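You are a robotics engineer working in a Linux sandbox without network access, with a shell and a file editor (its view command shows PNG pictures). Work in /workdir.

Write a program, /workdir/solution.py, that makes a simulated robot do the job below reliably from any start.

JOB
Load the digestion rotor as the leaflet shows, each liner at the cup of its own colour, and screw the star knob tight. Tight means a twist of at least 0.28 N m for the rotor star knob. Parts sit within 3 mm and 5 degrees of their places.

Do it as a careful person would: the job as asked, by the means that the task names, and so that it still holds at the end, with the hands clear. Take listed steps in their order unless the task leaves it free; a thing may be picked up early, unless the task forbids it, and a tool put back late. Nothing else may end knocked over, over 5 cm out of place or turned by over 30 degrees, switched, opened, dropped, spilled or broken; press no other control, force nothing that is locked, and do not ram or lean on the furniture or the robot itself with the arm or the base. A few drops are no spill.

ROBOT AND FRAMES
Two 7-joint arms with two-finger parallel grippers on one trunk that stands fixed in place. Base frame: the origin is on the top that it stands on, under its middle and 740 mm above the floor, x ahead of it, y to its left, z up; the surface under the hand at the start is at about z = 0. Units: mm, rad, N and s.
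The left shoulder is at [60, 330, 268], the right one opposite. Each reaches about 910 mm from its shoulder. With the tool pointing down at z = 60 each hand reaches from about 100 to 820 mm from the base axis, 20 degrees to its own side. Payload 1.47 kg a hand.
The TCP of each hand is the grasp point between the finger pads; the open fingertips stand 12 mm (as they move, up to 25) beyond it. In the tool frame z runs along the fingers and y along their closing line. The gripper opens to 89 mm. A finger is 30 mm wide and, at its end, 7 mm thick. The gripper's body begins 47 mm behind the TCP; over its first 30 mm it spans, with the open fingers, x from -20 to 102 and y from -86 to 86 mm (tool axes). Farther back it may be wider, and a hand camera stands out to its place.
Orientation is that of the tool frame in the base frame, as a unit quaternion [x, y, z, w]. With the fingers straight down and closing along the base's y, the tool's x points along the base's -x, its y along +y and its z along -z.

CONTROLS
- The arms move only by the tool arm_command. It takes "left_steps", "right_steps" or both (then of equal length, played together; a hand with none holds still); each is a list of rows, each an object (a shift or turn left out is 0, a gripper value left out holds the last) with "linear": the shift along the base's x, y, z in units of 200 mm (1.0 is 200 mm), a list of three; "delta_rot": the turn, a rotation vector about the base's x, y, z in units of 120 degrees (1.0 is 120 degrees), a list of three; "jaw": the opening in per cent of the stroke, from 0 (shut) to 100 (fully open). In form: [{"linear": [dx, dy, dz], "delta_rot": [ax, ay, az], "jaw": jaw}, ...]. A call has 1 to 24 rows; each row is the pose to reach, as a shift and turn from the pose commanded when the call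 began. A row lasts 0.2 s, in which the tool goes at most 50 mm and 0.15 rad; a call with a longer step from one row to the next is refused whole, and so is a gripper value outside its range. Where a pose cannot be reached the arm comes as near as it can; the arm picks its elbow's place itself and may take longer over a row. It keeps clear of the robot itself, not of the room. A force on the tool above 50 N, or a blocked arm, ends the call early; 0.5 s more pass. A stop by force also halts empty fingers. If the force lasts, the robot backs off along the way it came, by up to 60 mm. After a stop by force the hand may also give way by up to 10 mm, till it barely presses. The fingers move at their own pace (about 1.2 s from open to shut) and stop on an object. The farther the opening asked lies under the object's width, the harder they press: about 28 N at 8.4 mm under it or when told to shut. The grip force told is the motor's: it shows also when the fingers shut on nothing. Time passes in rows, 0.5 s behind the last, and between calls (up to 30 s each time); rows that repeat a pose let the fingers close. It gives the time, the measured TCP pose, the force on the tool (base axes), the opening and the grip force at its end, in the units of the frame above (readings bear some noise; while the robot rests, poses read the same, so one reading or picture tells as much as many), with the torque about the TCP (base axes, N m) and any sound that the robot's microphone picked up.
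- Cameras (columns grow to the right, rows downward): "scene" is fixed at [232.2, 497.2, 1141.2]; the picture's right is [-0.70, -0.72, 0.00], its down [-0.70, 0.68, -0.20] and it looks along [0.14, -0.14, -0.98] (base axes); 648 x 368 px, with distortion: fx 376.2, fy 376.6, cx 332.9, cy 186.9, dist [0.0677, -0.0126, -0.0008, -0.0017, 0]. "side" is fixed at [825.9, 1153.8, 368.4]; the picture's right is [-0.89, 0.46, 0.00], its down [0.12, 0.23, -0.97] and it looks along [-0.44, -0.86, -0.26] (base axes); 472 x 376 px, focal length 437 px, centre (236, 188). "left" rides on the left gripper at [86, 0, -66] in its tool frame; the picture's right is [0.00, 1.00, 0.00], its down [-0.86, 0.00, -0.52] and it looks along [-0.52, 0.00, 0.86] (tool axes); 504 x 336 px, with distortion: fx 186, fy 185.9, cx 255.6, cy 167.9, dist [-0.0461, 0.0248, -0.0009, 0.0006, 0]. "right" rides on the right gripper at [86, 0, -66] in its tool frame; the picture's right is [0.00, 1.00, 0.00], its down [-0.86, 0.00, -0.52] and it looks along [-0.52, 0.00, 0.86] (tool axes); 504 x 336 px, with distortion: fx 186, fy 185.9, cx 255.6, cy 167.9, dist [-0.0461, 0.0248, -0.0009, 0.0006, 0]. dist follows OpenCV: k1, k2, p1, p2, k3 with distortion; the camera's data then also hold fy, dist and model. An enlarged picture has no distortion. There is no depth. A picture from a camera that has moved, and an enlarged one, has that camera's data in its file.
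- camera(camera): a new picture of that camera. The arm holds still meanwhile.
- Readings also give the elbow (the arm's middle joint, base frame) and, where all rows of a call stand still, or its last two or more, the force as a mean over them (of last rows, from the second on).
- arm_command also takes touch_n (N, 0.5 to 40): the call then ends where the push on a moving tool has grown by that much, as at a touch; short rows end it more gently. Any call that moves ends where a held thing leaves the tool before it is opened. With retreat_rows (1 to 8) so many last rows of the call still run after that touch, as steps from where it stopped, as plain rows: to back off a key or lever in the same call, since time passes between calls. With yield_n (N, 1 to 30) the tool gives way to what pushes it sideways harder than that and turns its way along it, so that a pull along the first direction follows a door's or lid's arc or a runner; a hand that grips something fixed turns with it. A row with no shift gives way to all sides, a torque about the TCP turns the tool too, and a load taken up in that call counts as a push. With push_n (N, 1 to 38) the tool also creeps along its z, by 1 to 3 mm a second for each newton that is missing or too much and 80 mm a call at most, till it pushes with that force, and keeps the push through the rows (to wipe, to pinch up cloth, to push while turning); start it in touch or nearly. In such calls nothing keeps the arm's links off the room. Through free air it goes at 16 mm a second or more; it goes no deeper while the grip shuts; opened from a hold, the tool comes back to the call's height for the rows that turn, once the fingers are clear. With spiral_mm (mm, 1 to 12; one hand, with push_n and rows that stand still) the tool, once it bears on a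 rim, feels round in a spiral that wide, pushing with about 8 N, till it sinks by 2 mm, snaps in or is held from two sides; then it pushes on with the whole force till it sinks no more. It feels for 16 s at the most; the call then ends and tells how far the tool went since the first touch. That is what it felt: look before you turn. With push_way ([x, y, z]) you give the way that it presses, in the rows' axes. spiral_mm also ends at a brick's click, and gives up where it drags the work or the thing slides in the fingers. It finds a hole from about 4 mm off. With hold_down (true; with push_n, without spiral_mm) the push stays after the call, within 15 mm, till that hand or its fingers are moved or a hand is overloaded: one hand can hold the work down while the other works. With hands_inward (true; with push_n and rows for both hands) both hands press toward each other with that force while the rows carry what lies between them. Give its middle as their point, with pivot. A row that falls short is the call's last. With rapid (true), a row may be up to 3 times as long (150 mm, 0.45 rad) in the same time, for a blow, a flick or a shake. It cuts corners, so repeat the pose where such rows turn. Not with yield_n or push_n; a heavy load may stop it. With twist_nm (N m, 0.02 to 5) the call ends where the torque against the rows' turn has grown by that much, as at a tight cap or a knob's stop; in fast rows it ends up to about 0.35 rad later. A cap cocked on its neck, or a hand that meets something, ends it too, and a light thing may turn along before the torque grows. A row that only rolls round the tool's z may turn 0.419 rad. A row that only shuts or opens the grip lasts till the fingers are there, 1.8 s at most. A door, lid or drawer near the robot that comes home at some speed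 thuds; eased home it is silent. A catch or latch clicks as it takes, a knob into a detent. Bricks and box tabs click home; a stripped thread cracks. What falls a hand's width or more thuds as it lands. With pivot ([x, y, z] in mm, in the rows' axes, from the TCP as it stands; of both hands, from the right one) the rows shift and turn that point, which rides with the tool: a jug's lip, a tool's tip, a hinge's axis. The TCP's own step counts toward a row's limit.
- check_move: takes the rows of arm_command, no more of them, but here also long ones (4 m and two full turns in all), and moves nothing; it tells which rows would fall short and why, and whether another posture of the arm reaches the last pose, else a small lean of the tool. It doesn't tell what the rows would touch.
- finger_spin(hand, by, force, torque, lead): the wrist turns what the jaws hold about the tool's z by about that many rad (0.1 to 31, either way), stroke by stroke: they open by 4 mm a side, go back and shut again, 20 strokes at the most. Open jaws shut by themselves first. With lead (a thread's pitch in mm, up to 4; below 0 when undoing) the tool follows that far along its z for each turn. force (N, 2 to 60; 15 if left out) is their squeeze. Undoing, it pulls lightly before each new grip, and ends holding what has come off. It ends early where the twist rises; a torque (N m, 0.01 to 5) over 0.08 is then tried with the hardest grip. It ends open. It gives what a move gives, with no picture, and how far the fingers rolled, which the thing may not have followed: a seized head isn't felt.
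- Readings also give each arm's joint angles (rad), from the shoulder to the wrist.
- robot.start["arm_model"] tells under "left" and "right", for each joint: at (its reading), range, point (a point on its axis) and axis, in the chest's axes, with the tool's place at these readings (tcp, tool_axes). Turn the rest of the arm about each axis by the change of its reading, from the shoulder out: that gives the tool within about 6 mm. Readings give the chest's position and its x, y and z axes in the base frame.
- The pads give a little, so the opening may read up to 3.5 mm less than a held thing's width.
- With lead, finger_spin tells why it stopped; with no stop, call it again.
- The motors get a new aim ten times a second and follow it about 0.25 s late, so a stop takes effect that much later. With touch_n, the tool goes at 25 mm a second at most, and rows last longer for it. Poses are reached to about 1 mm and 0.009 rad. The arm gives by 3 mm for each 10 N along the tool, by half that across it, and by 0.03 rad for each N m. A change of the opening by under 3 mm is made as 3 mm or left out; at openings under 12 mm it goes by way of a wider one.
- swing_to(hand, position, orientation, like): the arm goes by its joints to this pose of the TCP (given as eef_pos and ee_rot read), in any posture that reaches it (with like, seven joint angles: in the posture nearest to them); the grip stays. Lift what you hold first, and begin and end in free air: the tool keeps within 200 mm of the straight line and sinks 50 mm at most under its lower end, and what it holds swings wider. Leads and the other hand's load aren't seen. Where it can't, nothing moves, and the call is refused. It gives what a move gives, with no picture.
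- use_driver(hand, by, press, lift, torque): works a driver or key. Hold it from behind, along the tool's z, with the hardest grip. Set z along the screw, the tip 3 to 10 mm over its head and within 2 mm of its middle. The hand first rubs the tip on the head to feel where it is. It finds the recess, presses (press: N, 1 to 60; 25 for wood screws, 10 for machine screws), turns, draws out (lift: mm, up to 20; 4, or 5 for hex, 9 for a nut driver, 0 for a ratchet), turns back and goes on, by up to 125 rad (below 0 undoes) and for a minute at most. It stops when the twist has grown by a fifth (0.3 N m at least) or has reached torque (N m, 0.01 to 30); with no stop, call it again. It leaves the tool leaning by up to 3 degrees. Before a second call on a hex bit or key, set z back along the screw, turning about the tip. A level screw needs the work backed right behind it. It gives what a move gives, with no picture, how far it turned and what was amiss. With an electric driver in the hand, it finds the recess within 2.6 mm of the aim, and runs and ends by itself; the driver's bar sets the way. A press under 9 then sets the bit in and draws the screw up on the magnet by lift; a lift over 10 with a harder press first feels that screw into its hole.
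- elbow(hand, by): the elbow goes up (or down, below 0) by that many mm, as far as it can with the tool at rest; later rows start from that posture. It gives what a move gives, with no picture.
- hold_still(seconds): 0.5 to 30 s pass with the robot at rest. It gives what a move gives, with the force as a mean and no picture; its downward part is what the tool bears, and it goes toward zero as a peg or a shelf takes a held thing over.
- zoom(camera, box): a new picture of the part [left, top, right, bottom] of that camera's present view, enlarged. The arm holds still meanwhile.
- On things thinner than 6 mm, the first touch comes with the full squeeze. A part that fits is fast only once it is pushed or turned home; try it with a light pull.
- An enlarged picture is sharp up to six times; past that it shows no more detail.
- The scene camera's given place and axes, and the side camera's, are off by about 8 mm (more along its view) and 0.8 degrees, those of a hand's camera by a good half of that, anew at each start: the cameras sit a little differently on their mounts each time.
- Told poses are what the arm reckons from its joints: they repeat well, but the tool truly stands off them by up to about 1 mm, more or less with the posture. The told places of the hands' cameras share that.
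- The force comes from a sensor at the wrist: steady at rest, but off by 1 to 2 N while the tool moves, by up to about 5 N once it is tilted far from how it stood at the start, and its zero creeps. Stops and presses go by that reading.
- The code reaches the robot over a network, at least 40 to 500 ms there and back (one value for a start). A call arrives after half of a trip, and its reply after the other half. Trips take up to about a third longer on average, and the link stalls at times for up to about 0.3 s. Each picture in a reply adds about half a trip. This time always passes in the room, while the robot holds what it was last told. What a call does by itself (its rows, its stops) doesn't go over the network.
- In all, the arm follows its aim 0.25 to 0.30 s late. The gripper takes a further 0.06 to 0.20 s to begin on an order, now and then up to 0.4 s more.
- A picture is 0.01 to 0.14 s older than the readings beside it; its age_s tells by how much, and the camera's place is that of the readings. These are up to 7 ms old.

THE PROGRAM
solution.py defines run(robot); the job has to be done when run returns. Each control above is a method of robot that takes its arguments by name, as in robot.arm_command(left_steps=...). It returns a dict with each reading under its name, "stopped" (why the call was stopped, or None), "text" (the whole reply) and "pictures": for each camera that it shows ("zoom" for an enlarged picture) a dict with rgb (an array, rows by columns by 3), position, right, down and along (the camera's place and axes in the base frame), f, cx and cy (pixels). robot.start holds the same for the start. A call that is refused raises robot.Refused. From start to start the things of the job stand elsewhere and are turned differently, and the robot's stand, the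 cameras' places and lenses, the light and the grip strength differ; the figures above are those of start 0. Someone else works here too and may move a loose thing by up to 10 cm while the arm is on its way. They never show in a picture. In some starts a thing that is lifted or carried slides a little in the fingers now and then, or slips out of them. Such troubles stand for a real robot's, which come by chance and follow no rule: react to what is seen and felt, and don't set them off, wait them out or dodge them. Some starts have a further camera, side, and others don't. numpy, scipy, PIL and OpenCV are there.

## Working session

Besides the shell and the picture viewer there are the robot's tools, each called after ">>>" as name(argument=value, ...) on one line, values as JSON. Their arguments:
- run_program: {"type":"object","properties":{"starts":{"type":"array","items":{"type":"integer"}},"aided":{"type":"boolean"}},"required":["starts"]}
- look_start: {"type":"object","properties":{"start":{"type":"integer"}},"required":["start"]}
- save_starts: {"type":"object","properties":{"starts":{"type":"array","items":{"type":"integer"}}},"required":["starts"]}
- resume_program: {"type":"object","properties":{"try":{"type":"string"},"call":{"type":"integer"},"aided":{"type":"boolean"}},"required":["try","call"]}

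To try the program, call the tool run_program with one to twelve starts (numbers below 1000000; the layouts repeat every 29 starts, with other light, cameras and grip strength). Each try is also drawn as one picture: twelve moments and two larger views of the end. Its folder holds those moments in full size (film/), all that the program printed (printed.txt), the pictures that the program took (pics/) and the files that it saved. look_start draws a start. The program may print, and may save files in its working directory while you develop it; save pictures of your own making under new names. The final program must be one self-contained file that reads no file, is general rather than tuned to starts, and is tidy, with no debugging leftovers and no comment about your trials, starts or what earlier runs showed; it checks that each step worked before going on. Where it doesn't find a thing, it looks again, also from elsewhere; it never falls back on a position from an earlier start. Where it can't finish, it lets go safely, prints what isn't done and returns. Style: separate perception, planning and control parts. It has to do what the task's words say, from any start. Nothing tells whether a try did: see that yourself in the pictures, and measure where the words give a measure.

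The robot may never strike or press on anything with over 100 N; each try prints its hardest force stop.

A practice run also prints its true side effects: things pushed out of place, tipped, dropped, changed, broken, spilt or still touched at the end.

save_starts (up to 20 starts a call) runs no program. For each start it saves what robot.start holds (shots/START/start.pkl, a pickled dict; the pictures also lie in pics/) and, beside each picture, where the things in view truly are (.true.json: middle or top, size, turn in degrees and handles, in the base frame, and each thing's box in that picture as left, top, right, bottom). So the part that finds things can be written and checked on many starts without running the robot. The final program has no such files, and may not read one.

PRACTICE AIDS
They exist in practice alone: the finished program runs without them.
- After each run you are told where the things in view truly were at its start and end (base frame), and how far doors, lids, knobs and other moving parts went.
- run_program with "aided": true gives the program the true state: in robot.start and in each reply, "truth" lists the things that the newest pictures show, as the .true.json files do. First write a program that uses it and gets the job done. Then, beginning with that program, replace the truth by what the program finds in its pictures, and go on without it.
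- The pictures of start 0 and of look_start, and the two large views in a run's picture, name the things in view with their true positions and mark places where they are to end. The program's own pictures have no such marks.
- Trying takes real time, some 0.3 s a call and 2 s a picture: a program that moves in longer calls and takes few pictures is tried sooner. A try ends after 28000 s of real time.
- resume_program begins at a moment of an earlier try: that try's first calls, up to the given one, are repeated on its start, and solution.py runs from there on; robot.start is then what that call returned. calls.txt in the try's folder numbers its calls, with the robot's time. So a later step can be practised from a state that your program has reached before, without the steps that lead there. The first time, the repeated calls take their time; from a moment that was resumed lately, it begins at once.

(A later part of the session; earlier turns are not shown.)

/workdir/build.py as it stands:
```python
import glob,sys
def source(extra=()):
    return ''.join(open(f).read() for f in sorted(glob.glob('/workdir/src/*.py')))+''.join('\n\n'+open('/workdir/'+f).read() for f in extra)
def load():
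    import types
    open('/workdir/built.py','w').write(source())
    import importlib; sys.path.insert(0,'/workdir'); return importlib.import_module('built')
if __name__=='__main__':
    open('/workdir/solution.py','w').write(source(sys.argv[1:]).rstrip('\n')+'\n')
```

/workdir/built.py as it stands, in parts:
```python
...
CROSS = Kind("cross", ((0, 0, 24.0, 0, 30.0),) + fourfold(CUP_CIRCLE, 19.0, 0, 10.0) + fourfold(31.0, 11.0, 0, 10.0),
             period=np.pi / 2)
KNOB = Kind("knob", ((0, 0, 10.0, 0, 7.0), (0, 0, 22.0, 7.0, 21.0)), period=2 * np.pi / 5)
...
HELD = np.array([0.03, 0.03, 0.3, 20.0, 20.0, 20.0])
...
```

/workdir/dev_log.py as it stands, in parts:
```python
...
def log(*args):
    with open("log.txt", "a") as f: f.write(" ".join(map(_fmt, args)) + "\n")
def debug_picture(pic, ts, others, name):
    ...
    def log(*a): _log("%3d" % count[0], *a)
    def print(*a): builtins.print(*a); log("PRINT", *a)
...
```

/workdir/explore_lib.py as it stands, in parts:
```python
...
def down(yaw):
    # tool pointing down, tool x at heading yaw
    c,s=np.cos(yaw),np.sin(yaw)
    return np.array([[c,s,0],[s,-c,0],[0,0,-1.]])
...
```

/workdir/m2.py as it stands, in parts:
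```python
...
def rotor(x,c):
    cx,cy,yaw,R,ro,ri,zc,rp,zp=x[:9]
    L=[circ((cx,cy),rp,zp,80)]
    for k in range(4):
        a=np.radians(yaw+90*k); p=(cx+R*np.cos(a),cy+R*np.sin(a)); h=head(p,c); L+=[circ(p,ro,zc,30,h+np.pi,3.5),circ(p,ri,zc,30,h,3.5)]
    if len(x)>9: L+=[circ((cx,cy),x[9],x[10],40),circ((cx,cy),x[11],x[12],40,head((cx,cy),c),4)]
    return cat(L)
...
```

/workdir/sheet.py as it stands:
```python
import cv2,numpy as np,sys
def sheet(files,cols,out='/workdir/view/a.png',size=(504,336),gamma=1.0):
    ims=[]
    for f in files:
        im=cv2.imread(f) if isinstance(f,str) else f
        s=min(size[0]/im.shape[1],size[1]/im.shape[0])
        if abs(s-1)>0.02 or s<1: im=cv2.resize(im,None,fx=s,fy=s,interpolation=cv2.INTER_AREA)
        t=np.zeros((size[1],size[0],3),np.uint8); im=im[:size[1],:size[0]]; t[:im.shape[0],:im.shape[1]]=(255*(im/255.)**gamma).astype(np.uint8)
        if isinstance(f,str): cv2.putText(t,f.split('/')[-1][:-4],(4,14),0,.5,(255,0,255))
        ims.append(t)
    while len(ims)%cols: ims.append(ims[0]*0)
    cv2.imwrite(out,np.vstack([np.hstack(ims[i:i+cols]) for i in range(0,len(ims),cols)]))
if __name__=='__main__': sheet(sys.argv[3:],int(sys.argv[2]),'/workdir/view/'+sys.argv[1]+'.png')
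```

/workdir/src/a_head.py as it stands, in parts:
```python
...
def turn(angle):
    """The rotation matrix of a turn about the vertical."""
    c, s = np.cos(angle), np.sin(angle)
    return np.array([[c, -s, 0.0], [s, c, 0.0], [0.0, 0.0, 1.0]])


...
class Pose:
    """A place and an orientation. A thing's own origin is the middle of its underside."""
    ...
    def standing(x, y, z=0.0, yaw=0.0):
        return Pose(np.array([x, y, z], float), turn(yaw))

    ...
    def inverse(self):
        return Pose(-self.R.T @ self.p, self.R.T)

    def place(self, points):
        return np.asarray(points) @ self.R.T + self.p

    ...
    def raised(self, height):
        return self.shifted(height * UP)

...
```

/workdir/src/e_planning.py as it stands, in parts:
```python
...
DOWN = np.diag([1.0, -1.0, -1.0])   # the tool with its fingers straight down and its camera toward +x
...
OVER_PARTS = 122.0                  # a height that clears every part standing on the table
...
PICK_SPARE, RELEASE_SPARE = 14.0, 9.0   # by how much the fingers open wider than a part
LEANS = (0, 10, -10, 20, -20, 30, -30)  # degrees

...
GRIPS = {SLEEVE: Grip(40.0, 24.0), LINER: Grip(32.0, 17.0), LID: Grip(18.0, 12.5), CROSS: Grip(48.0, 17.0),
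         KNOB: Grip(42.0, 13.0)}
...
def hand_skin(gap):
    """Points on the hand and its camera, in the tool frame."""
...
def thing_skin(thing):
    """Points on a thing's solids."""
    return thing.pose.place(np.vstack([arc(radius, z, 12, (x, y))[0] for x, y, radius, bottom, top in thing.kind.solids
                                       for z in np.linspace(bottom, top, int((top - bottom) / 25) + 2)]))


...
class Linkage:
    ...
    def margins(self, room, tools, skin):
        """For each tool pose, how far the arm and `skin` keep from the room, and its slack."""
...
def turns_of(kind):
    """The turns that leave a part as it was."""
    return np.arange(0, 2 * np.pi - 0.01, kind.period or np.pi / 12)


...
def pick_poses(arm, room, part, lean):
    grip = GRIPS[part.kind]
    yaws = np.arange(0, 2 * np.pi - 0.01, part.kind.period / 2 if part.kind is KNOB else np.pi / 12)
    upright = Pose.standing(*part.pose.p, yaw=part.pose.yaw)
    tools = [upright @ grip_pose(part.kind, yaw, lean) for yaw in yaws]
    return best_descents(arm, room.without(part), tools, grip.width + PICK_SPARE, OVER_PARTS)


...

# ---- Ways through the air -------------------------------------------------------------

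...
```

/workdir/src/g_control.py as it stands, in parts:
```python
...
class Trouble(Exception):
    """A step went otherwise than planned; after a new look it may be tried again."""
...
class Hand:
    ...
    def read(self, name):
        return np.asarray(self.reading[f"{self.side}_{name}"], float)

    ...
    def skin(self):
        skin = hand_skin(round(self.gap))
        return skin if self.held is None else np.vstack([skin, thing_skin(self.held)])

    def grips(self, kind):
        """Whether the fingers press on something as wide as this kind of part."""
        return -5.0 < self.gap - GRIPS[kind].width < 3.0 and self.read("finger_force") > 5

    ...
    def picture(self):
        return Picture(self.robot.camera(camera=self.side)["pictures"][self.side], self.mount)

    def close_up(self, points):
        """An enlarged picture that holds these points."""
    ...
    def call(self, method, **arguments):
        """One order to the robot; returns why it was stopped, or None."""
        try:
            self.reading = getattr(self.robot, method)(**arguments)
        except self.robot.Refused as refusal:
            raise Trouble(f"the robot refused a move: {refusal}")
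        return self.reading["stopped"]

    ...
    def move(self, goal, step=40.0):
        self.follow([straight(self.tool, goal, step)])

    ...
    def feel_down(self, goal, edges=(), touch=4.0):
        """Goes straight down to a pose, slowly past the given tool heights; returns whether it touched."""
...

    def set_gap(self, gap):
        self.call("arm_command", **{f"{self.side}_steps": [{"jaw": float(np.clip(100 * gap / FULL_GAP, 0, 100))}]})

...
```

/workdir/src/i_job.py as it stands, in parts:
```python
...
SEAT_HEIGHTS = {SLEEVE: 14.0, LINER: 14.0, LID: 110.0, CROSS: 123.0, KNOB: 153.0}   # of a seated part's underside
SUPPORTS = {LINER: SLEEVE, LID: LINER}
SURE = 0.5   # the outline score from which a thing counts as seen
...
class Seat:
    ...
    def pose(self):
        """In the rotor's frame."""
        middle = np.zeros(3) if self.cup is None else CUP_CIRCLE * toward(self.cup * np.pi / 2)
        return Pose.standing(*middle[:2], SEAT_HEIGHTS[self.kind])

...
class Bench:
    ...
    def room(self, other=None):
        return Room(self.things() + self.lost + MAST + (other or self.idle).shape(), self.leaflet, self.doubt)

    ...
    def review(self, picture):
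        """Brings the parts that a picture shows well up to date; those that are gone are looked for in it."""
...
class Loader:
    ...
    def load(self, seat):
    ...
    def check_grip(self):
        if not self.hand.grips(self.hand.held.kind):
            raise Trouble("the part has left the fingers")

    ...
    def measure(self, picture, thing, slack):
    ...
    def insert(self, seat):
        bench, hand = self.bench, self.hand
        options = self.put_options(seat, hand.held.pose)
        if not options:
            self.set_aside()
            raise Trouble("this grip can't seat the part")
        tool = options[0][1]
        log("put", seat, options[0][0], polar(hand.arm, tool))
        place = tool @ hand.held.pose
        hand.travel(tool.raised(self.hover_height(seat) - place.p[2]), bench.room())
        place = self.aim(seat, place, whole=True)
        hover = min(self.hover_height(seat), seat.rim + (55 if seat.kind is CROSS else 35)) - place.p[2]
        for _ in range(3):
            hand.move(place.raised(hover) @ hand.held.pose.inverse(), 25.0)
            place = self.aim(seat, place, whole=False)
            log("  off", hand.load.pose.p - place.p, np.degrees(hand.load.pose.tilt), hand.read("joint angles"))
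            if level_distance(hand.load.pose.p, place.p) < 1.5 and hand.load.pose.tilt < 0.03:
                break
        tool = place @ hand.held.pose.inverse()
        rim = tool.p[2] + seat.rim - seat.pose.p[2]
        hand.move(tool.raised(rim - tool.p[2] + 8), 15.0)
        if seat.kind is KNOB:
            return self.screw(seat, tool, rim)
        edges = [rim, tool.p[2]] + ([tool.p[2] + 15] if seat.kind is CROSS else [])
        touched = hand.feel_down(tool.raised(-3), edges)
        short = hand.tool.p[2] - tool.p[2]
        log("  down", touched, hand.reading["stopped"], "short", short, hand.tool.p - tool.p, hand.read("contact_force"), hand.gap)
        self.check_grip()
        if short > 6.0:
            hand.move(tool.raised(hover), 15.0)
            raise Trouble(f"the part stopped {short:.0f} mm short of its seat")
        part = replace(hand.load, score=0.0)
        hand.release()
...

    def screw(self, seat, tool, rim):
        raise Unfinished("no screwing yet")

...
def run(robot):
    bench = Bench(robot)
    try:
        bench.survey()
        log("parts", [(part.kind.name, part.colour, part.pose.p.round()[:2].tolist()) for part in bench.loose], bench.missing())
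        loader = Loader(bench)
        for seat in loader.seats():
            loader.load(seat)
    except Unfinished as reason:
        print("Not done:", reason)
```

>>> resume_program(try="runs/008_start0", call=278)

```text
start 0: the program ran to its end; ended at 696 s after 12 calls; force stops 0; side effects: none; picture: runs/009_start0/film.png
truly, at the start (base frame, mm): digestion rotor middle [406.0, 163.0, 84.0], turned 47.0 degrees; pressure sleeve middle [552.0, 249.0, 42.0], turned -98.0 degrees; red banded liner middle [303.0, 27.0, 52.0], turned 50.0 degrees; liner lid middle [488.0, 283.0, 14.0], turned -3.0 degrees; pressure sleeve middle [302.0, 374.0, 42.0], turned -142.0 degrees; yellow banded liner middle [229.0, 87.0, 52.0], turned -11.0 degrees; liner lid middle [419.0, 478.0, 14.0], turned 6.0 degrees; pressure sleeve middle [450.0, 351.0, 42.0], turned -161.0 degrees; green banded liner middle [277.0, -40.0, 52.0], turned -52.0 degrees; liner lid middle [206.0, 327.0, 14.0], turned 115.0 degrees; pressure sleeve middle [725.0, 315.0, 42.0], turned -88.0 degrees; blue banded liner middle [143.0, 120.0, 52.0], turned 31.0 degrees; liner lid middle [280.0, 224.0, 14.0], turned 34.0 degrees; rotor clamping cross middle [706.0, 495.0, 15.0], turned 27.0 degrees; rotor star knob middle [183.0, -108.0, 11.0], turned 150.0 degrees; leaflet middle [552.0, -7.0, 133.0], turned -137.0 degrees
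truly, at the end (base frame, mm): digestion rotor middle [406.0, 162.0, 84.0], turned 47.0 degrees; pressure sleeve middle [404.0, 219.0, 56.0], turned 6.0 degrees; red banded liner middle [409.0, 107.0, 66.0], turned 60.0 degrees; liner lid middle [462.0, 165.0, 124.0], turned -28.0 degrees; pressure sleeve middle [409.0, 107.0, 56.0], turned 147.0 degrees; yellow banded liner middle [463.0, 165.0, 66.0], turned 20.0 degrees; liner lid middle [404.0, 219.0, 124.0], turned 34.0 degrees; pressure sleeve middle [349.0, 160.0, 56.0], turned 42.0 degrees; green banded liner middle [404.0, 219.0, 66.0], turned 64.0 degrees; liner lid middle [409.0, 107.0, 124.0], turned 92.0 degrees; pressure sleeve middle [463.0, 165.0, 56.0], turned -89.0 degrees; blue banded liner middle [349.0, 160.0, 66.0], turned -45.0 degrees; liner lid middle [350.0, 160.0, 124.0], turned -7.0 degrees; rotor clamping cross middle [406.0, 162.0, 138.0], turned -43.0 degrees; rotor star knob middle [406.0, 162.0, 164.0], turned -180.0 degrees; leaflet middle [552.0, -7.0, 133.0], turned -137.0 degrees
2, 570.2]
right_ee_rot: [0.309, 0.951, 0.0, -0.001]
right_contact_force: [-0.1, 0.3, 0.3]
right_mean force: [-0.09, 0.37, 0.24]
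right_moment: [-0.04, -0.01, -0.02]
right_finger_gap: 88.8
right_finger_force: 0.1
right_joint angles: [1.623, -0.454, 0.454, 1.33, 0.241, 2.21, -0.33]
right_elbow: [42.0, -417.1, 552.2]
chest position: [0.1, 0.1, 267.9]
chest axes: [[1.0, 0.0, 0.0], [0.0, 1.0, 0.0], [0.0, 0.0, 1.0]]
fingers rolled: 19.024
strokes: 7
spin [405.6 163.1 183.1] yaw -2.15 F [ 0.1 -0.1  0. ] M [0.   0.01 0.01] gap 62.7 q7 -1.70 the twist at the wrist rose to the torque asked for
time: 681.5
left_eef_pos: [405.6, 163.1, 183.1]
left_ee_rot: [-0.477, 0.879, -0.007, 0.002]
left_contact_force: [0.1, -0.1, 0.0]
left_mean force: [0.15, 0.05, 0.07]
left_moment: [0.0, 0.01, 0.01]
left_finger_gap: 62.7
left_finger_force: 0.0
left_joint angles: [0.447, -0.243, 0.0, 2.433, 0.007, 0.937, -1.703]
left_elbow: [43.1, 337.9, 565.1]
right_eef_pos: [-149.6, -177.2, 570.2]
right_ee_rot: [0.309, 0.951, 0.0, -0.001]
right_contact_force: [0.0, 0.3, 0.2]
right_mean force: [-0.15, 0.31, 0.21]
right_moment: [-0.04, -0.01, -0.02]
right_finger_gap: 88.8
right_finger_force: 0.1
right_joint angles: [1.623, -0.454, 0.454, 1.33, 0.241, 2.21, -0.33]
right_elbow: [42.0, -417.1, 552.2]
chest position: [0.1, 0.1, 267.9]
chest axes: [[1.0, 0.0, 0.0], [0.0, 1.0, 0.0], [0.0, 0.0, 1.0]]
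fingers rolled: 11.694
strokes: 6
stopped: the twist at the wrist rose to the torque asked for
spin [405.8 163.1 182.9] yaw -2.16 F [ 0.2 -0.1  0.1] M [ 0.01  0.02 -0.01] gap 64.7 q7 -1.72 the twist at the wrist rose to the torque asked for
time: 694.5
left_eef_pos: [405.8, 163.1, 182.9]
left_ee_rot: [-0.47, 0.883, -0.004, -0.002]
left_contact_force: [0.2, -0.1, 0.1]
left_mean force: [0.29, -0.05, 0.11]
left_moment: [0.01, 0.02, -0.01]
left_finger_gap: 64.7
left_finger_force: 0.1
left_joint angles: [0.449, -0.234, -0.003, 2.424, 0.009, 0.948, -1.721]
left_elbow: [45.0, 338.1, 564.9]
right_eef_pos: [-149.6, -177.2, 570.2]
right_ee_rot: [0.309, 0.951, 0.0, -0.001]
right_contact_force: [-0.3, 0.3, 0.2]
right_mean force: [-0.19, 0.28, 0.21]
right_moment: [-0.05, -0.05, -0.02]
right_finger_gap: 88.8
right_finger_force: 0.1
right_joint angles: [1.623, -0.454, 0.454, 1.33, 0.241, 2.21, -0.33]
right_elbow: [42.0, -417.1, 552.2]
chest position: [0.1, 0.1, 267.9]
chest axes: [[1.0, 0.0, 0.0], [0.0, 1.0, 0.0], [0.0, 0.0, 1.0]]
fingers rolled: 0.017
strokes: 2
stopped: the twist at the wrist rose to the torque asked for
```

```bash
cd /workdir && grep -v -E "^(right_|left_|chest)" runs/009_start0/printed.txt | cut -c1-260; cat runs/009_start0/calls.txt | tail -13; python3 sheet.py a 2 runs/009_start0/a.png runs/009_start0/b.png
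```

```text
start [406.  162.6 208.2] yaw -0.59 F [ 0.3 -0.1 -0.2] M [0.01 0.04 0.  ] gap 43.9 q7 -0.16 
down [406.4 162.7 193.8] yaw -0.59 F [0.1 0.  0.4] M [ 0.   -0.02  0.  ] gap 43.9 q7 -0.16 stopped in row 16 (left hand): the force on the tool changed by as much as was asked; the 
time: 497.3
left joints allow a turn about the tool's z of: [2.967, -3.316]
stopped in row 16 (left hand): the force on the tool changed by as much as was asked; the commanded pose now lies on the row's line, as far along as the tool got
turn [406.2 162.6 193.7] yaw -1.18 F [-1.8  1.   4.4] M [0.01 0.1  0.04] gap 43.9 q7 -0.73 
turn [405.9 162.5 193.5] yaw -1.79 F [-1.7  1.2  4.3] M [0.01 0.04 0.04] gap 43.9 q7 -1.32 
turn [405.8 162.9 193.4] yaw -2.38 F [-1.7  1.3  4.8] M [0.   0.06 0.04] gap 43.9 q7 -1.90 
turn [405.7 163.1 193.2] yaw -2.99 F [-2.9  2.7  3.8] M [-0.02  0.03  0.05] gap 43.9 q7 -2.49 
time: 502.9
left joints allow a turn about the tool's z of: [0.524, -5.76]
spin [405.4 163.4 191.6] yaw 0.12 F [ 0.3 -0.1 -0.1] M [0.   0.04 0.  ] gap 65.3 q7 0.50 the twist at the wrist rose to the torque asked for
time: 552.1
fingers rolled: 4.241
strokes: 6
stopped: the twist at the wrist rose to the torque asked for
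['stopped', 'text', 'time', 'left_eef_pos', 'left_ee_rot', 'left_contact_force', 'left_mean force', 'left_moment', 'left_finger_gap', 'left_finger_force', 'left_joint angles', 'left_elbow', 'right_eef_pos', 'right_ee_rot', 'right_contact_force', 'right_mean fo
spin [405.2 163.4 186. ] yaw 3.09 F [ 0.2 -0.1  0. ] M [0.01 0.02 0.  ] gap 64.0 q7 -2.72 
time: 620.1
fingers rolled: 19.024
strokes: 7
spin [405.6 163.1 183.1] yaw -2.15 F [ 0.1 -0.1  0. ] M [0.   0.01 0.01] gap 62.7 q7 -1.70 the twist at the wrist rose to the torque asked for
time: 681.5
fingers rolled: 11.694
strokes: 6
stopped: the twist at the wrist rose to the torque asked for
spin [405.8 163.1 182.9] yaw -2.16 F [ 0.2 -0.1  0.1] M [ 0.01  0.02 -0.01] gap 64.7 q7 -1.72 the twist at the wrist rose to the torque asked for
time: 694.5
fingers rolled: 0.017
strokes: 2
stopped: the twist at the wrist rose to the torque asked for
278 493.3 s arm_command
279 497.3 s arm_command
280 498.7 s arm_command
281 500.1 s arm_command
282 501.5 s arm_command
283 502.9 s arm_command
284 552.1 s finger_spin
285 552.4 s zoom
286 620.1 s finger_spin
287 681.5 s finger_spin
288 694.5 s finger_spin
289 694.8 s zoom
290 696.3 s arm_command
```

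View /workdir/view/a.png

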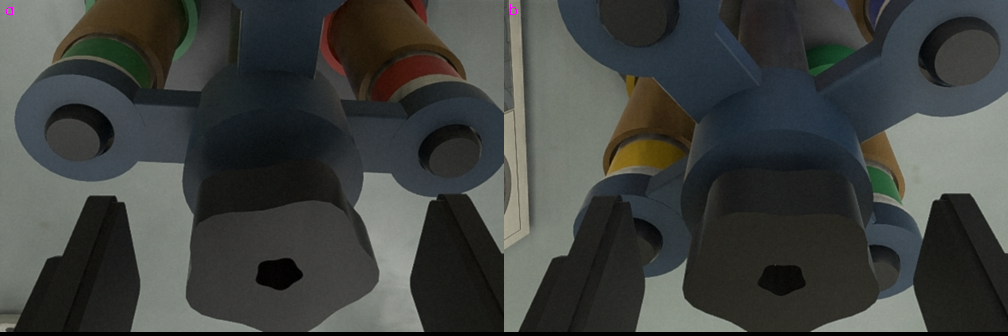

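```bash
cd /workdir
cat > solution.py <<'EOF'
import numpy as np, cv2
from scipy.spatial.transform import Rotation as Rot
np.set_printoptions(precision=3, suppress=True, linewidth=200)
def run(robot):
    def show(tag, r):
        R = Rot.from_quat(r['left_ee_rot']).as_matrix()
        print(tag, np.array(r['left_eef_pos']), '%.3f' % np.arctan2(R[1,0], R[0,0]), np.array(r['left_contact_force']), np.array(r['left_moment']), r['left_finger_gap'], '%.2f' % r['left_joint angles'][6], (r['stopped'] or '')[:40])
    def roll(a, step, lead=0, **k):
        n = int(np.ceil(abs(a) / step))
        for m in [n] if n <= 24 else [24] * (n // 24) + [n % 24] * (n % 24 > 0):
            r = robot.arm_command(left_steps=[{'linear': [0, 0, lead * a / n * i / 2 / np.pi / 200], 'delta_rot': [0, 0, a / n * i / np.radians(120)]} for i in range(1, m + 1)], **k)
            if r['stopped']: break
        return r
    r = roll(2.3, .4); show('back', r)
    r = robot.arm_command(left_steps=[{'linear': [0, 0, -1.0*i/200]} for i in range(1, 23)], touch_n=3); show('down', r)
    r = roll(-4.398, .4, push_n=4); show('first', r)
    for k in range(10):
        robot.arm_command(left_steps=[{'jaw': 62}]); r = roll(4.398, .4)
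        r = robot.arm_command(left_steps=[{'jaw': 38}]); show('shut', r)
        r = roll(-4.398, .4 if k < 6 else .08, 1.5, twist_nm=0.08); show('turn', r)
        if r['stopped']: break
    for k in range(30):
        r = roll(-0.03, .03); show('tight', r)
        if abs(r['left_moment'][2]) > 0.55: break
    r = robot.hold_still(seconds=1); show('hold', r)
    r = robot.arm_command(left_steps=[{'jaw': 62}]); show('open', r)
    r = robot.arm_command(left_steps=[{'linear': [0, 0, 0.1*i]} for i in range(1, 4)])
EOF
```

```text
(no output)
```

>>> resume_program(try="runs/008_start0", call=278)

```text
start 0: the program ran to its end; ended at 633 s after 66 calls; force stops 0; side effects: none; picture: runs/010_start0/film.png
truly, at the start (base frame, mm): digestion rotor middle [406.0, 163.0, 84.0], turned 47.0 degrees; pressure sleeve middle [552.0, 249.0, 42.0], turned -98.0 degrees; red banded liner middle [303.0, 27.0, 52.0], turned 50.0 degrees; liner lid middle [488.0, 283.0, 14.0], turned -3.0 degrees; pressure sleeve middle [302.0, 374.0, 42.0], turned -142.0 degrees; yellow banded liner middle [229.0, 87.0, 52.0], turned -11.0 degrees; liner lid middle [419.0, 478.0, 14.0], turned 6.0 degrees; pressure sleeve middle [450.0, 351.0, 42.0], turned -161.0 degrees; green banded liner middle [277.0, -40.0, 52.0], turned -52.0 degrees; liner lid middle [206.0, 327.0, 14.0], turned 115.0 degrees; pressure sleeve middle [725.0, 315.0, 42.0], turned -88.0 degrees; blue banded liner middle [143.0, 120.0, 52.0], turned 31.0 degrees; liner lid middle [280.0, 224.0, 14.0], turned 34.0 degrees; rotor clamping cross middle [706.0, 495.0, 15.0], turned 27.0 degrees; rotor star knob middle [183.0, -108.0, 11.0], turned 150.0 degrees; leaflet middle [552.0, -7.0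, 133.0], turned -137.0 degrees
truly, at the end (base frame, mm): digestion rotor middle [406.0, 162.0, 84.0], turned 47.0 degrees; pressure sleeve middle [404.0, 219.0, 56.0], turned 6.0 degrees; red banded liner middle [409.0, 107.0, 66.0], turned 60.0 degrees; liner lid middle [463.0, 165.0, 124.0], turned -28.0 degrees; pressure sleeve middle [409.0, 107.0, 56.0], turned 147.0 degrees; yellow banded liner middle [463.0, 165.0, 66.0], turned 20.0 degrees; liner lid middle [404.0, 219.0, 124.0], turned 34.0 degrees; pressure sleeve middle [350.0, 160.0, 56.0], turned 42.0 degrees; green banded liner middle [404.0, 219.0, 66.0], turned 64.0 degrees; liner lid middle [409.0, 107.0, 124.0], turned 92.0 degrees; pressure sleeve middle [463.0, 165.0, 56.0], turned -89.0 degrees; blue banded liner middle [349.0, 160.0, 66.0], turned -45.0 degrees; liner lid middle [350.0, 160.0, 124.0], turned -7.0 degrees; rotor clamping cross middle [406.0, 162.0, 138.0], turned -43.0 degrees; rotor star knob middle [406.0, 162.0, 164.0], turned -80.0 degrees; leaflet middle [552.0, -7.0, 133.0], turned -137.0 degrees
4] 43.9 -2.21 
shut [406.2 162.6 185.3] 1.714 [1.2 0.  0.4] [0.   0.02 0.  ] 43.9 2.07 
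turn [406.5 163.2 184.2] -2.679 [1.5 2.2 0. ] [-0.03  0.01  0.04] 43.9 -2.19 
shut [406.3 162.4 184.3] 1.715 [ 0.9 -0.1  0.3] [ 0.02 -0.01  0.  ] 43.9 2.06 
turn [405.7 163.8 183.4] -1.293 [-0.1  0.6  0.4] [ 0.01  0.   -0.08] 43.9 -0.84 stopped in row 15 (left hand): the torqu
tight [405.7 163.8 183.4] -1.314 [0.3 0.1 0.3] [-0.01  0.03  0.09] 43.9 -0.86 
tight [405.7 163.8 183.4] -1.344 [0.2 0.2 0.2] [-0.01  0.01  0.11] 43.9 -0.89 
tight [405.7 163.8 183.4] -1.374 [0.3 0.  0.3] [0.01 0.04 0.13] 43.9 -0.92 
tight [405.7 163.8 183.4] -1.404 [0.4 0.  0.2] [-0.01  0.04  0.14] 43.9 -0.95 
tight [405.7 163.8 183.4] -1.435 [0.4 0.  0.1] [-0.02  0.03  0.16] 43.9 -0.98 
tight [405.8 163.8 183.4] -1.463 [ 0.7 -0.5  0.1] [ 0.03 -0.03  0.21] 43.9 -1.00 
tight [405.8 163.8 183.4] -1.493 [-0.2 -0.2  0.6] [ 0.01 -0.01  0.23] 43.9 -1.03 
tight [405.8 163.8 183.4] -1.517 [ 0.1 -0.3  0.2] [-0.02 -0.02  0.29] 43.9 -1.06 
tight [405.8 163.8 183.4] -1.548 [ 0.2 -0.2  0.5] [0.03 0.05 0.31] 43.9 -1.09 
tight [405.8 163.8 183.4] -1.574 [ 1.  -0.6  0.1] [-0.04 -0.02  0.28] 43.9 -1.11 
tight [405.8 163.8 183.4] -1.605 [ 0.4 -0.3 -0.1] [ 0.   -0.02  0.37] 43.9 -1.14 
tight [405.9 164.3 183.4] -1.637 [0.2 0.9 0.4] [0.   0.02 0.38] 43.9 -1.18 
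tight [405.8 163.9 183.4] -1.663 [1.4 0.7 0. ] [ 0.02 -0.07  0.35] 43.9 -1.20 
tight [405.9 164.1 183.4] -1.697 [0.8 0.  0.3] [0.04 0.07 0.35] 43.9 -1.23 
tight [406.2 164.4 183.3] -1.728 [0.5 0.6 0.2] [0.03 0.05 0.29] 43.6 -1.26 
tight [406.1 163.9 183.3] -1.755 [2.8 0.6 0.1] [0.03 0.   0.24] 43.6 -1.29 
tight [406.2 164.  183.3] -1.791 [1.  0.7 0.4] [0.03 0.04 0.21] 43.6 -1.32 
tight [406.3 164.2 183.4] -1.822 [0.8 0.6 0.1] [0.02 0.01 0.19] 43.2 -1.35 
tight [406.1 163.6 183.6] -1.855 [2.7 0.4 0.1] [0.02 0.05 0.18] 42.9 -1.38 
tight [406.1 163.4 183.6] -1.885 [ 1.  -0.2  0.2] [0.01 0.05 0.11] 42.9 -1.41 
tight [406.1 163.4 183.7] -1.916 [ 0.7 -0.2  0.1] [0.   0.07 0.09] 42.2 -1.45 
tight [406.1 163.4 183.7] -1.938 [ 0.4 -0.2  0.2] [ 0.01 -0.02  0.28] 41.9 -1.47 
tight [406.2 163.7 183.7] -1.962 [ 0.5 -0.1  0.3] [ 0.03 -0.01  0.44] 41.9 -1.49 
tight [406.3 163.7 183.7] -1.996 [ 0.6 -0.1  0.2] [0.04 0.05 0.44] 41.9 -1.52 
tight [406.3 163.8 183.7] -2.020 [-0.2 -0.1  0.5] [-0.05  0.05  0.59] 41.6 -1.55 
hold [406.3 163.7 183.6] -2.032 [-2.5  1.6  2.7] [-0.19 -0.02  0.23] 41.9 -1.56 
open [406.3 163.7 183.5] -2.041 [ 0.3 -0.2  0.1] [0.02 0.03 0.  ] 55.1 -1.57
```

```bash
cd /workdir && head -22 runs/010_start0/printed.txt; sed -n '279,300p' runs/010_start0/calls.txt | tr '\n' ';'; grep -n "sound\|crack\|heard" runs/010_start0/*.txt | head
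```

```text
back [406.  162.9 208.1] 1.714 [ 0.2  0.1 -0.3] [-0.02  0.03  0.  ] 43.9 2.06 
down [406.4 163.  196.4] 1.711 [-0.2  0.1 -0.4] [0.03 0.04 0.  ] 43.9 2.06 stopped in row 14 (left hand): the force
first [405.7 162.9 192.9] -2.684 [-3.4  3.8  4.3] [-0.01  0.02  0.04] 43.9 -2.19 
shut [406.2 162.8 191. ] 1.718 [0.3 0.  0.4] [0.02 0.03 0.01] 43.9 2.06 
turn [406.5 163.4 190. ] -2.682 [1.9 1.6 0.2] [ 0.01 -0.01  0.04] 43.9 -2.19 
shut [406.1 162.9 190.6] 1.718 [-0.1  0.   0.5] [0.   0.05 0.  ] 43.9 2.06 
turn [406.2 163.6 189.5] -2.686 [1.7 2.  0.3] [0.   0.04 0.04] 43.9 -2.21 
shut [406.2 162.9 190.1] 1.719 [0.8 0.2 0.6] [-0.01  0.01  0.  ] 43.9 2.06 
turn [406.3 163.4 189. ] -2.682 [1.4 2.3 2.7] [0.   0.04 0.04] 43.9 -2.19 
shut [406.1 162.9 188. ] 1.715 [-0.6 -0.1  0.4] [-0.02  0.03  0.01] 43.9 2.05 
turn [406.3 163.3 187.1] -2.682 [1.3 2.2 0.2] [-0.01  0.03  0.02] 43.9 -2.20 
shut [406.  162.6 186.9] 1.715 [0.4 0.1 0.4] [-0.02  0.    0.01] 43.9 2.07 
turn [406.4 163.5 186.1] -2.686 [-0.7  3.6  0.9] [-0.02  0.    0.03] 43.9 -2.20 
shut [406.2 163.2 186. ] 1.712 [-0.4 -0.4  0.6] [0.02 0.08 0.  ] 43.9 2.05 
turn [406.4 163.3 185. ] -2.684 [1.5 1.8 0.1] [0.03 0.07 0.04] 43.9 -2.21 
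shut [406.2 162.6 185.3] 1.714 [1.2 0.  0.4] [0.   0.02 0.  ] 43.9 2.07 
turn [406.5 163.2 184.2] -2.679 [1.5 2.2 0. ] [-0.03  0.01  0.04] 43.9 -2.19 
shut [406.3 162.4 184.3] 1.715 [ 0.9 -0.1  0.3] [ 0.02 -0.01  0.  ] 43.9 2.06 
turn [405.7 163.8 183.4] -1.293 [-0.1  0.6  0.4] [ 0.01  0.   -0.08] 43.9 -0.84 stopped in row 15 (left hand): the torqu
tight [405.7 163.8 183.4] -1.314 [0.3 0.1 0.3] [-0.01  0.03  0.09] 43.9 -0.86 
tight [405.7 163.8 183.4] -1.344 [0.2 0.2 0.2] [-0.01  0.01  0.11] 43.9 -0.89 
tight [405.7 163.8 183.4] -1.374 [0.3 0.  0.3] [0.01 0.04 0.13] 43.9 -0.92 
279 495.3 s arm_command;280 498.9 s arm_command;281 502.2 s arm_command;282 504.1 s arm_command;283 507.2 s arm_command;284 508.8 s arm_command;285 513.0 s arm_command;286 514.2 s arm_command;287 517.2 s arm_command;288 518.9 s arm_command;289 523.2 s arm_command;290 524.6 s arm_command;291 527.6 s arm_command;292 529.0 s arm_command;293 533.2 s arm_command;294 534.6 s arm_command;295 537.7 s arm_command;296 539.3 s arm_command;297 543.9 s arm_command;298 545.1 s arm_command;299 548.1 s arm_command;300 549.7 s arm_command;
```

```bash
cd /workdir && python3 - <<'EOF'
p='/workdir/src/e_planning.py'; s=open(p).read()
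s=s.replace('''    yaws = np.arange(0, 2 * np.pi - 0.01, part.kind.period / 2 if part.kind is KNOB else np.pi / 12)
''','''    yaws = KNOB_STEP * (np.arange(10) + 0.5) if part.kind is KNOB else np.arange(24) * np.pi / 12
''')
s=s.replace('''LEANS = (''','''KNOB_STEP = KNOB.period / 2             # grips this far apart each have one pad on a lobe and one across two
LEANS = (''')
s=s.replace('''    return np.arange(0, 2 * np.pi - 0.01, kind.period or np.pi / 12)
''','''    return np.arange(0, 2 * np.pi - 0.01, kind.period if kind is CROSS else np.pi / 12)
''').replace('"""The turns that leave a part as it was."""','"""Turns about the vertical at which a part may be set down."""')
s=s.replace('''# ---- Ways through the air''','''def free_turns(arm, room, tool):
    """How far the hand on the knob can turn back and on, as whole numbers of steps (back first)."""
    limits = []
    for way in (1, -1):
        tools = [Pose(tool.p, turn(way * half * KNOB_STEP / 2) @ tool.R) for half in range(1, 17)]
        margin, slack = arm.margins(room, tools, hand_skin(GRIPS[KNOB].width + PICK_SPARE))
        limits.append(way * (int(np.argmin(np.append((margin > 6) & (slack > 0), False))) // 2))
    return limits


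# ---- Ways through the air''')
open(p,'w').write(s)

p='/workdir/src/i_job.py'; s=open(p).read()
a=s.index('    def screw(self'); b=s.index('def run(robot)')
s=s[:a]+'''    # ---- The knob

    def screw(self, seat, tool, rim):
        """Starts the knob on its thread, runs it down stroke by stroke, and tightens it."""
        bench, hand = self.bench, self.hand
        over_seat = tool.p[2]
        hand.feel_down(tool.raised(THREAD_LENGTH - 1), [rim, rim - 5])
        self.check_grip()
        back, on = free_turns(hand.arm, bench.room(), hand.tool)
        log("  knob on", hand.tool.p[2] - over_seat, back, on, hand.gap)
        hand.twist(on * KNOB_STEP, push_n=5.0)
        left = hand.tool.p[2] - over_seat
        log("  started", left, hand.read("contact_force"), hand.read("moment"))
        if left > THREAD_LENGTH + 1.5:
            hand.move(tool.raised(rim - tool.p[2] + 30), 5.0)
            raise Trouble("the knob did not take the thread")
        knob = hand.load
        hand.held = None
        axis = hand.tool
        for _ in range(int(1.6 * THREAD_LENGTH / THREAD_PITCH * 10 / (back - on)) + 2):
            self.regrip(axis, (back - on) * KNOB_STEP)
            start = hand.tool
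            stopped = hand.twist((on - back) * KNOB_STEP, pitch=THREAD_PITCH, twist_nm=0.09)
            turned = (start.yaw - hand.tool.yaw + 0.1) % (2 * np.pi) - 0.1
            axis = axis.raised(-turned * THREAD_PITCH / (2 * np.pi))
            log("  stroke", turned, axis.p[2] - over_seat, hand.tool.p - axis.p, hand.gap, hand.read("contact_force"), hand.read("moment"))
            if stopped and axis.p[2] - over_seat < 2.0:
                break
        self.regrip(axis, KNOB_STEP * round(((back - on) * KNOB_STEP / 2 - ((back - on) * KNOB_STEP - turned)) / KNOB_STEP))
        zero = hand.read("moment")[2]
        for _ in range(30):
            hand.twist(-0.035)
            twist = hand.read("moment")[2] - zero
            log("  tight", twist, hand.tool.yaw, hand.gap)
            if twist > TIGHT_TWIST:
                break
        hand.set_gap(GRIPS[KNOB].width + PICK_SPARE)
        hand.move(hand.tool.raised(70), 20.0)
        knob = replace(knob, pose=Pose.standing(*knob.pose.p[:2], SEAT_HEIGHTS[KNOB], hand.tool.yaw + np.pi / 2))
        seen = self.measure(hand.close_up(thing_skin(knob)), knob, HELD)
        log("  seated", seat, (bench.rotor.pose.inverse() @ seen.pose).p - seat.pose.p, np.degrees(seen.pose.tilt))
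        bench.loaded[seat] = replace(knob, pose=bench.rotor.pose.inverse() @ seen.pose)
        print(f"knob tightened to {twist:.2f} N m")

    def regrip(self, axis, angle):
        hand = self.hand
        hand.set_gap(GRIPS[KNOB].width + PICK_SPARE)
        hand.twist(angle, step=0.4)
        hand.move(Pose(axis.p, turn(hand.tool.yaw) @ DOWN))
        hand.set_gap(GRIPS[KNOB].width - 10)

    def recover(self):
        """Gets the hand back into free air, and the knowledge of the table up to date."""
        bench, hand = self.bench, self.hand
        if hand.held and not hand.grips(hand.held.kind):
            bench.lost.append(replace(hand.held, pose=Pose.standing(*hand.load.pose.p[:2])))
            hand.held = None
            log("lost at", hand.tool.p, hand.gap)
            debug_picture(hand.picture(), [], [], "lost")
        if hand.held is None:
            hand.set_gap(max(hand.gap + 6, 50))
        lowest = hand.tool.place(hand.skin())[:, 2].min()
        with suppress(Trouble):
            if lowest < OVER_PARTS:
                hand.move(hand.tool.raised(OVER_PARTS - lowest), 20.0)
        bench.review(hand.picture())


'''+s[b:]
s=s.replace('''SUPPORTS = {''','''THREAD_LENGTH, THREAD_PITCH = 8.8, 1.5
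TIGHT_TWIST = 0.41   # N m
SUPPORTS = {''')
s=s.replace('''        tool = options[0][1]
''','''        if seat.kind is KNOB:
            options.sort(key=lambda option: -min(hand.arm.roll(option[1]), 2.1) - min(option[0], 8))
        tool = options[0][1]
''')
s=s.replace('''    except Unfinished as reason:
        print("Not done:", reason)''','''        bench.hand.move(bench.hand.tool.raised(80))
    except Unfinished as reason:
        print("Not done:", reason)''')
open(p,'w').write(s)

p='/workdir/src/g_control.py'; s=open(p).read()
s=s.replace('''    def set_gap(self''','''    def twist(self, angle, step=0.25, pitch=0.0, **options):
        """Turns the hand about the vertical, following a thread's pitch; returns why it was stopped, or None."""
        count = int(np.ceil(abs(angle) / step))
        rows = [{"linear": [0.0, 0.0, turned * pitch / (2 * np.pi) / 200], "delta_rot": [0.0, 0.0, turned / np.radians(120)]}
                for turned in np.linspace(0, angle, count + 1)[1:].tolist()]
        return self.call("arm_command", **{f"{self.side}_steps": rows}, **options) if rows else None

    def set_gap(self''')
open(p,'w').write(s)
EOF
python3 build.py dev_log.py && python3 -c "import solution"
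cat > show.sh <<'EOF'
#!/bin/bash
# usage: show.sh runs...   (brief view of the dev log)
for d in "$@"; do echo "== $d"; grep -E "PRINT|gone|lost|cannot|call [0-9]+ (arm_command|finger_spin)\] " $d/log.txt | grep -v "changed by as much as was asked" | grep -v "torque against" | cut -c1-${W:-200}; done
EOF
chmod +x show.sh
```

```text
(no output)
```

>>> run_program(starts=[1,2,3,4])

```text
start 1: the program ran to its end; ended at 673 s after 411 calls; force stops 0; side effects: none; picture: runs/011_start1/film.png
truly, at the start (base frame, mm): digestion rotor middle [335.0, 193.0, 84.0], turned -132.0 degrees; pressure sleeve middle [496.0, 238.0, 42.0], turned -4.0 degrees; red banded liner middle [236.0, -89.0, 52.0], turned 44.0 degrees; liner lid middle [356.0, 376.0, 14.0], turned 165.0 degrees; pressure sleeve middle [533.0, 303.0, 42.0], turned -30.0 degrees; yellow banded liner middle [215.0, 96.0, 52.0], turned -148.0 degrees; liner lid middle [438.0, 307.0, 14.0], turned -30.0 degrees; pressure sleeve middle [542.0, 187.0, 42.0], turned 139.0 degrees; green banded liner middle [123.0, 57.0, 52.0], turned -40.0 degrees; liner lid middle [390.0, 59.0, 14.0], turned 121.0 degrees; pressure sleeve middle [337.0, 451.0, 42.0], turned -69.0 degrees; blue banded liner middle [114.0, 133.0, 52.0], turned -116.0 degrees; liner lid middle [153.0, 222.0, 14.0], turned 66.0 degrees; rotor clamping cross middle [479.0, 631.0, 15.0], turned 141.0 degrees; rotor star knob middle [241.0, 17.0, 11.0], turned 155.0 degrees; leaflet middle [546.0, -8.0, 133.0], turned -135.0 degrees
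truly, at the end (base frame, mm): digestion rotor middle [335.0, 194.0, 84.0], turned -132.0 degrees; pressure sleeve middle [339.0, 138.0, 56.0], turned -63.0 degrees; red banded liner middle [332.0, 249.0, 66.0], turned 179.0 degrees; liner lid middle [391.0, 196.0, 124.0], turned 124.0 degrees; pressure sleeve middle [280.0, 191.0, 56.0], turned 151.0 degrees; yellow banded liner middle [280.0, 191.0, 66.0], turned 109.0 degrees; liner lid middle [280.0, 191.0, 124.0], turned -158.0 degrees; pressure sleeve middle [332.0, 249.0, 56.0], turned -129.0 degrees; green banded liner middle [339.0, 137.0, 66.0], turned -31.0 degrees; liner lid middle [332.0, 249.0, 124.0], turned 161.0 degrees; pressure sleeve middle [392.0, 196.0, 56.0], turned -92.0 degrees; blue banded liner middle [391.0, 196.0, 66.0], turned -64.0 degrees; liner lid middle [339.0, 137.0, 124.0], turned 66.0 degrees; rotor clamping cross middle [335.0, 194.0, 138.0], turned 48.0 degrees; rotor star knob middle [335.0, 194.0, 164.0], turned -71.0 degrees
knob: the knob is not where it was
Not done: no part was found for the knob
real 394 s, cpu 30 s, calls 411

start 2: the program ran to its end; ended at 657 s after 344 calls; force stops 0; side effects: none; picture: runs/011_start2/film.png
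truly, at the start (base frame, mm): digestion rotor middle [339.0, 198.0, 84.0], turned -135.0 degrees; pressure sleeve middle [267.0, 48.0, 42.0], turned 168.0 degrees; red banded liner middle [271.0, -95.0, 52.0], turned 158.0 degrees; liner lid middle [272.0, 341.0, 14.0], turned 38.0 degrees; pressure sleeve middle [301.0, 503.0, 42.0], turned -25.0 degrees; yellow banded liner middle [217.0, 104.0, 52.0], turned -4.0 degrees; liner lid middle [507.0, 274.0, 14.0], turned 132.0 degrees; pressure sleeve middle [445.0, 303.0, 42.0], turned -81.0 degrees; green banded liner middle [317.0, -45.0, 52.0], turned 24.0 degrees; liner lid middle [163.0, 254.0, 14.0], turned -144.0 degrees; pressure sleeve middle [526.0, 426.0, 42.0], turned 159.0 degrees; blue banded liner middle [106.0, 193.0, 52.0], turned -5.0 degrees; liner lid middle [24.0, -95.0, 14.0], turned 34.0 degrees; rotor clamping cross middle [721.0, 415.0, 15.0], turned 31.0 degrees; rotor star knob middle [142.0, -45.0, 11.0], turned -79.0 degrees; leaflet middle [558.0, 2.0, 133.0], turned -134.0 degrees
truly, at the end (base frame, mm): digestion rotor middle [339.0, 198.0, 84.0], turned -135.0 degrees; pressure sleeve middle [339.0, 253.0, 56.0], turned -55.0 degrees; red banded liner middle [340.0, 253.0, 66.0], turned -108.0 degrees; liner lid middle [283.0, 198.0, 124.0], turned -68.0 degrees; pressure sleeve middle [283.0, 198.0, 56.0], turned 151.0 degrees; yellow banded liner middle [283.0, 198.0, 66.0], turned -104.0 degrees; liner lid middle [397.0, 198.0, 124.0], turned 116.0 degrees; pressure sleeve middle [396.0, 198.0, 56.0], turned -88.0 degrees; green banded liner middle [340.0, 142.0, 66.0], turned 8.0 degrees; liner lid middle [340.0, 141.0, 124.0], turned -100.0 degrees; pressure sleeve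 middle [340.0, 142.0, 56.0], turned 64.0 degrees; blue banded liner middle [396.0, 198.0, 66.0], turned 47.0 degrees; liner lid middle [340.0, 253.0, 124.0], turned 140.0 degrees; rotor clamping cross middle [340.0, 198.0, 138.0], turned -45.0 degrees; rotor star knob middle [339.0, 198.0, 164.0], turned 42.0 degrees; leaflet middle [558.0, 2.0, 133.0], turned -134.0 degrees
knob tightened to 0.45 N m
real 388 s, cpu 24 s, calls 344

start 3: the program ran to its end; ended at 572 s after 339 calls; force stops 0; side effects: none; picture: runs/011_start3/film.png
truly, at the start (base frame, mm): digestion rotor middle [339.0, 198.0, 84.0], turned -135.0 degrees; pressure sleeve middle [319.0, 436.0, 42.0], turned 86.0 degrees; red banded liner middle [193.0, -14.0, 52.0], turned 94.0 degrees; liner lid middle [399.0, 346.0, 14.0], turned 152.0 degrees; pressure sleeve middle [387.0, 481.0, 42.0], turned -102.0 degrees; yellow banded liner middle [269.0, 50.0, 52.0], turned 16.0 degrees; liner lid middle [142.0, 196.0, 14.0], turned 92.0 degrees; pressure sleeve middle [487.0, 340.0, 42.0], turned -98.0 degrees; green banded liner middle [335.0, 18.0, 52.0], turned 132.0 degrees; liner lid middle [396.0, 51.0, 14.0], turned 94.0 degrees; pressure sleeve middle [523.0, 266.0, 42.0], turned -66.0 degrees; blue banded liner middle [161.0, 68.0, 52.0], turned 166.0 degrees; liner lid middle [457.0, 116.0, 14.0], turned -74.0 degrees; rotor clamping cross middle [631.0, 401.0, 15.0], turned -18.0 degrees; rotor star knob middle [107.0, -77.0, 11.0], turned -36.0 degrees; leaflet middle [540.0, -17.0, 133.0], turned -133.0 degrees
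truly, at the end (base frame, mm): digestion rotor middle [339.0, 198.0, 84.0], turned -135.0 degrees; pressure sleeve middle [340.0, 254.0, 56.0], turned 139.0 degrees; red banded liner middle [340.0, 254.0, 66.0], turned -149.0 degrees; liner lid middle [396.0, 198.0, 124.0], turned 130.0 degrees; pressure sleeve middle [283.0, 198.0, 56.0], turned 65.0 degrees; yellow banded liner middle [283.0, 197.0, 66.0], turned -73.0 degrees; liner lid middle [340.0, 141.0, 124.0], turned 123.0 degrees; pressure sleeve middle [395.0, 198.0, 56.0], turned -111.0 degrees; green banded liner middle [340.0, 141.0, 66.0], turned 124.0 degrees; liner lid middle [341.0, 254.0, 124.0], turned 107.0 degrees; pressure sleeve middle [340.0, 142.0, 56.0], turned -153.0 degrees; blue banded liner middle [395.0, 198.0, 66.0], turned -150.0 degrees; liner lid middle [283.0, 197.0, 124.0], turned 180.0 degrees; rotor clamping cross middle [340.0, 198.0, 138.0], turned -45.0 degrees; rotor star knob middle [339.0, 198.0, 164.0], turned 116.0 degrees; leaflet middle [540.0, -17.0, 133.0], turned -133.0 degrees
knob tightened to 0.45 N m
real 353 s, cpu 25 s, calls 339

start 4: the program ran to its end; ended at 563 s after 348 calls; force stops 0; side effects: none; picture: runs/011_start4/film.png
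truly, at the start (base frame, mm): digestion rotor middle [263.0, 273.0, 84.0], turned 152.0 degrees; pressure sleeve middle [559.0, 261.0, 42.0], turned 129.0 degrees; red banded liner middle [95.0, -30.0, 52.0], turned 14.0 degrees; liner lid middle [455.0, 187.0, 14.0], turned -34.0 degrees; pressure sleeve middle [481.0, 125.0, 42.0], turned -132.0 degrees; yellow banded liner middle [140.0, 132.0, 52.0], turned 84.0 degrees; liner lid middle [489.0, 237.0, 14.0], turned -40.0 degrees; pressure sleeve middle [414.0, 477.0, 42.0], turned -141.0 degrees; green banded liner middle [277.0, -21.0, 52.0], turned -131.0 degrees; liner lid middle [402.0, 68.0, 14.0], turned -89.0 degrees; pressure sleeve middle [345.0, 119.0, 42.0], turned 149.0 degrees; blue banded liner middle [175.0, 21.0, 52.0], turned -97.0 degrees; liner lid middle [204.0, 83.0, 14.0], turned -169.0 degrees; rotor clamping cross middle [502.0, 378.0, 15.0], turned 25.0 degrees; rotor star knob middle [158.0, -89.0, 11.0], turned -35.0 degrees; leaflet middle [487.0, -63.0, 133.0], turned -135.0 degrees
truly, at the end (base frame, mm): digestion rotor middle [263.0, 272.0, 84.0], turned 152.0 degrees; pressure sleeve middle [317.0, 289.0, 56.0], turned 142.0 degrees; red banded liner middle [317.0, 288.0, 66.0], turned 32.0 degrees; liner lid middle [247.0, 327.0, 124.0], turned 37.0 degrees; pressure sleeve middle [279.0, 219.0, 56.0], turned 170.0 degrees; yellow banded liner middle [247.0, 327.0, 66.0], turned -130.0 degrees; liner lid middle [317.0, 289.0, 124.0], turned -30.0 degrees; pressure sleeve middle [210.0, 256.0, 56.0], turned -174.0 degrees; green banded liner middle [210.0, 256.0, 66.0], turned 144.0 degrees; liner lid middle [279.0, 219.0, 124.0], turned -111.0 degrees; pressure sleeve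 middle [247.0, 327.0, 56.0], turned -103.0 degrees; blue banded liner middle [279.0, 219.0, 66.0], turned -84.0 degrees; liner lid middle [210.0, 256.0, 124.0], turned 150.0 degrees; rotor clamping cross middle [263.0, 273.0, 138.0], turned -28.0 degrees; rotor star knob middle [263.0, 272.0, 164.0], turned 121.0 degrees
knob tightened to 0.46 N m
real 345 s, cpu 25 s, calls 348
```

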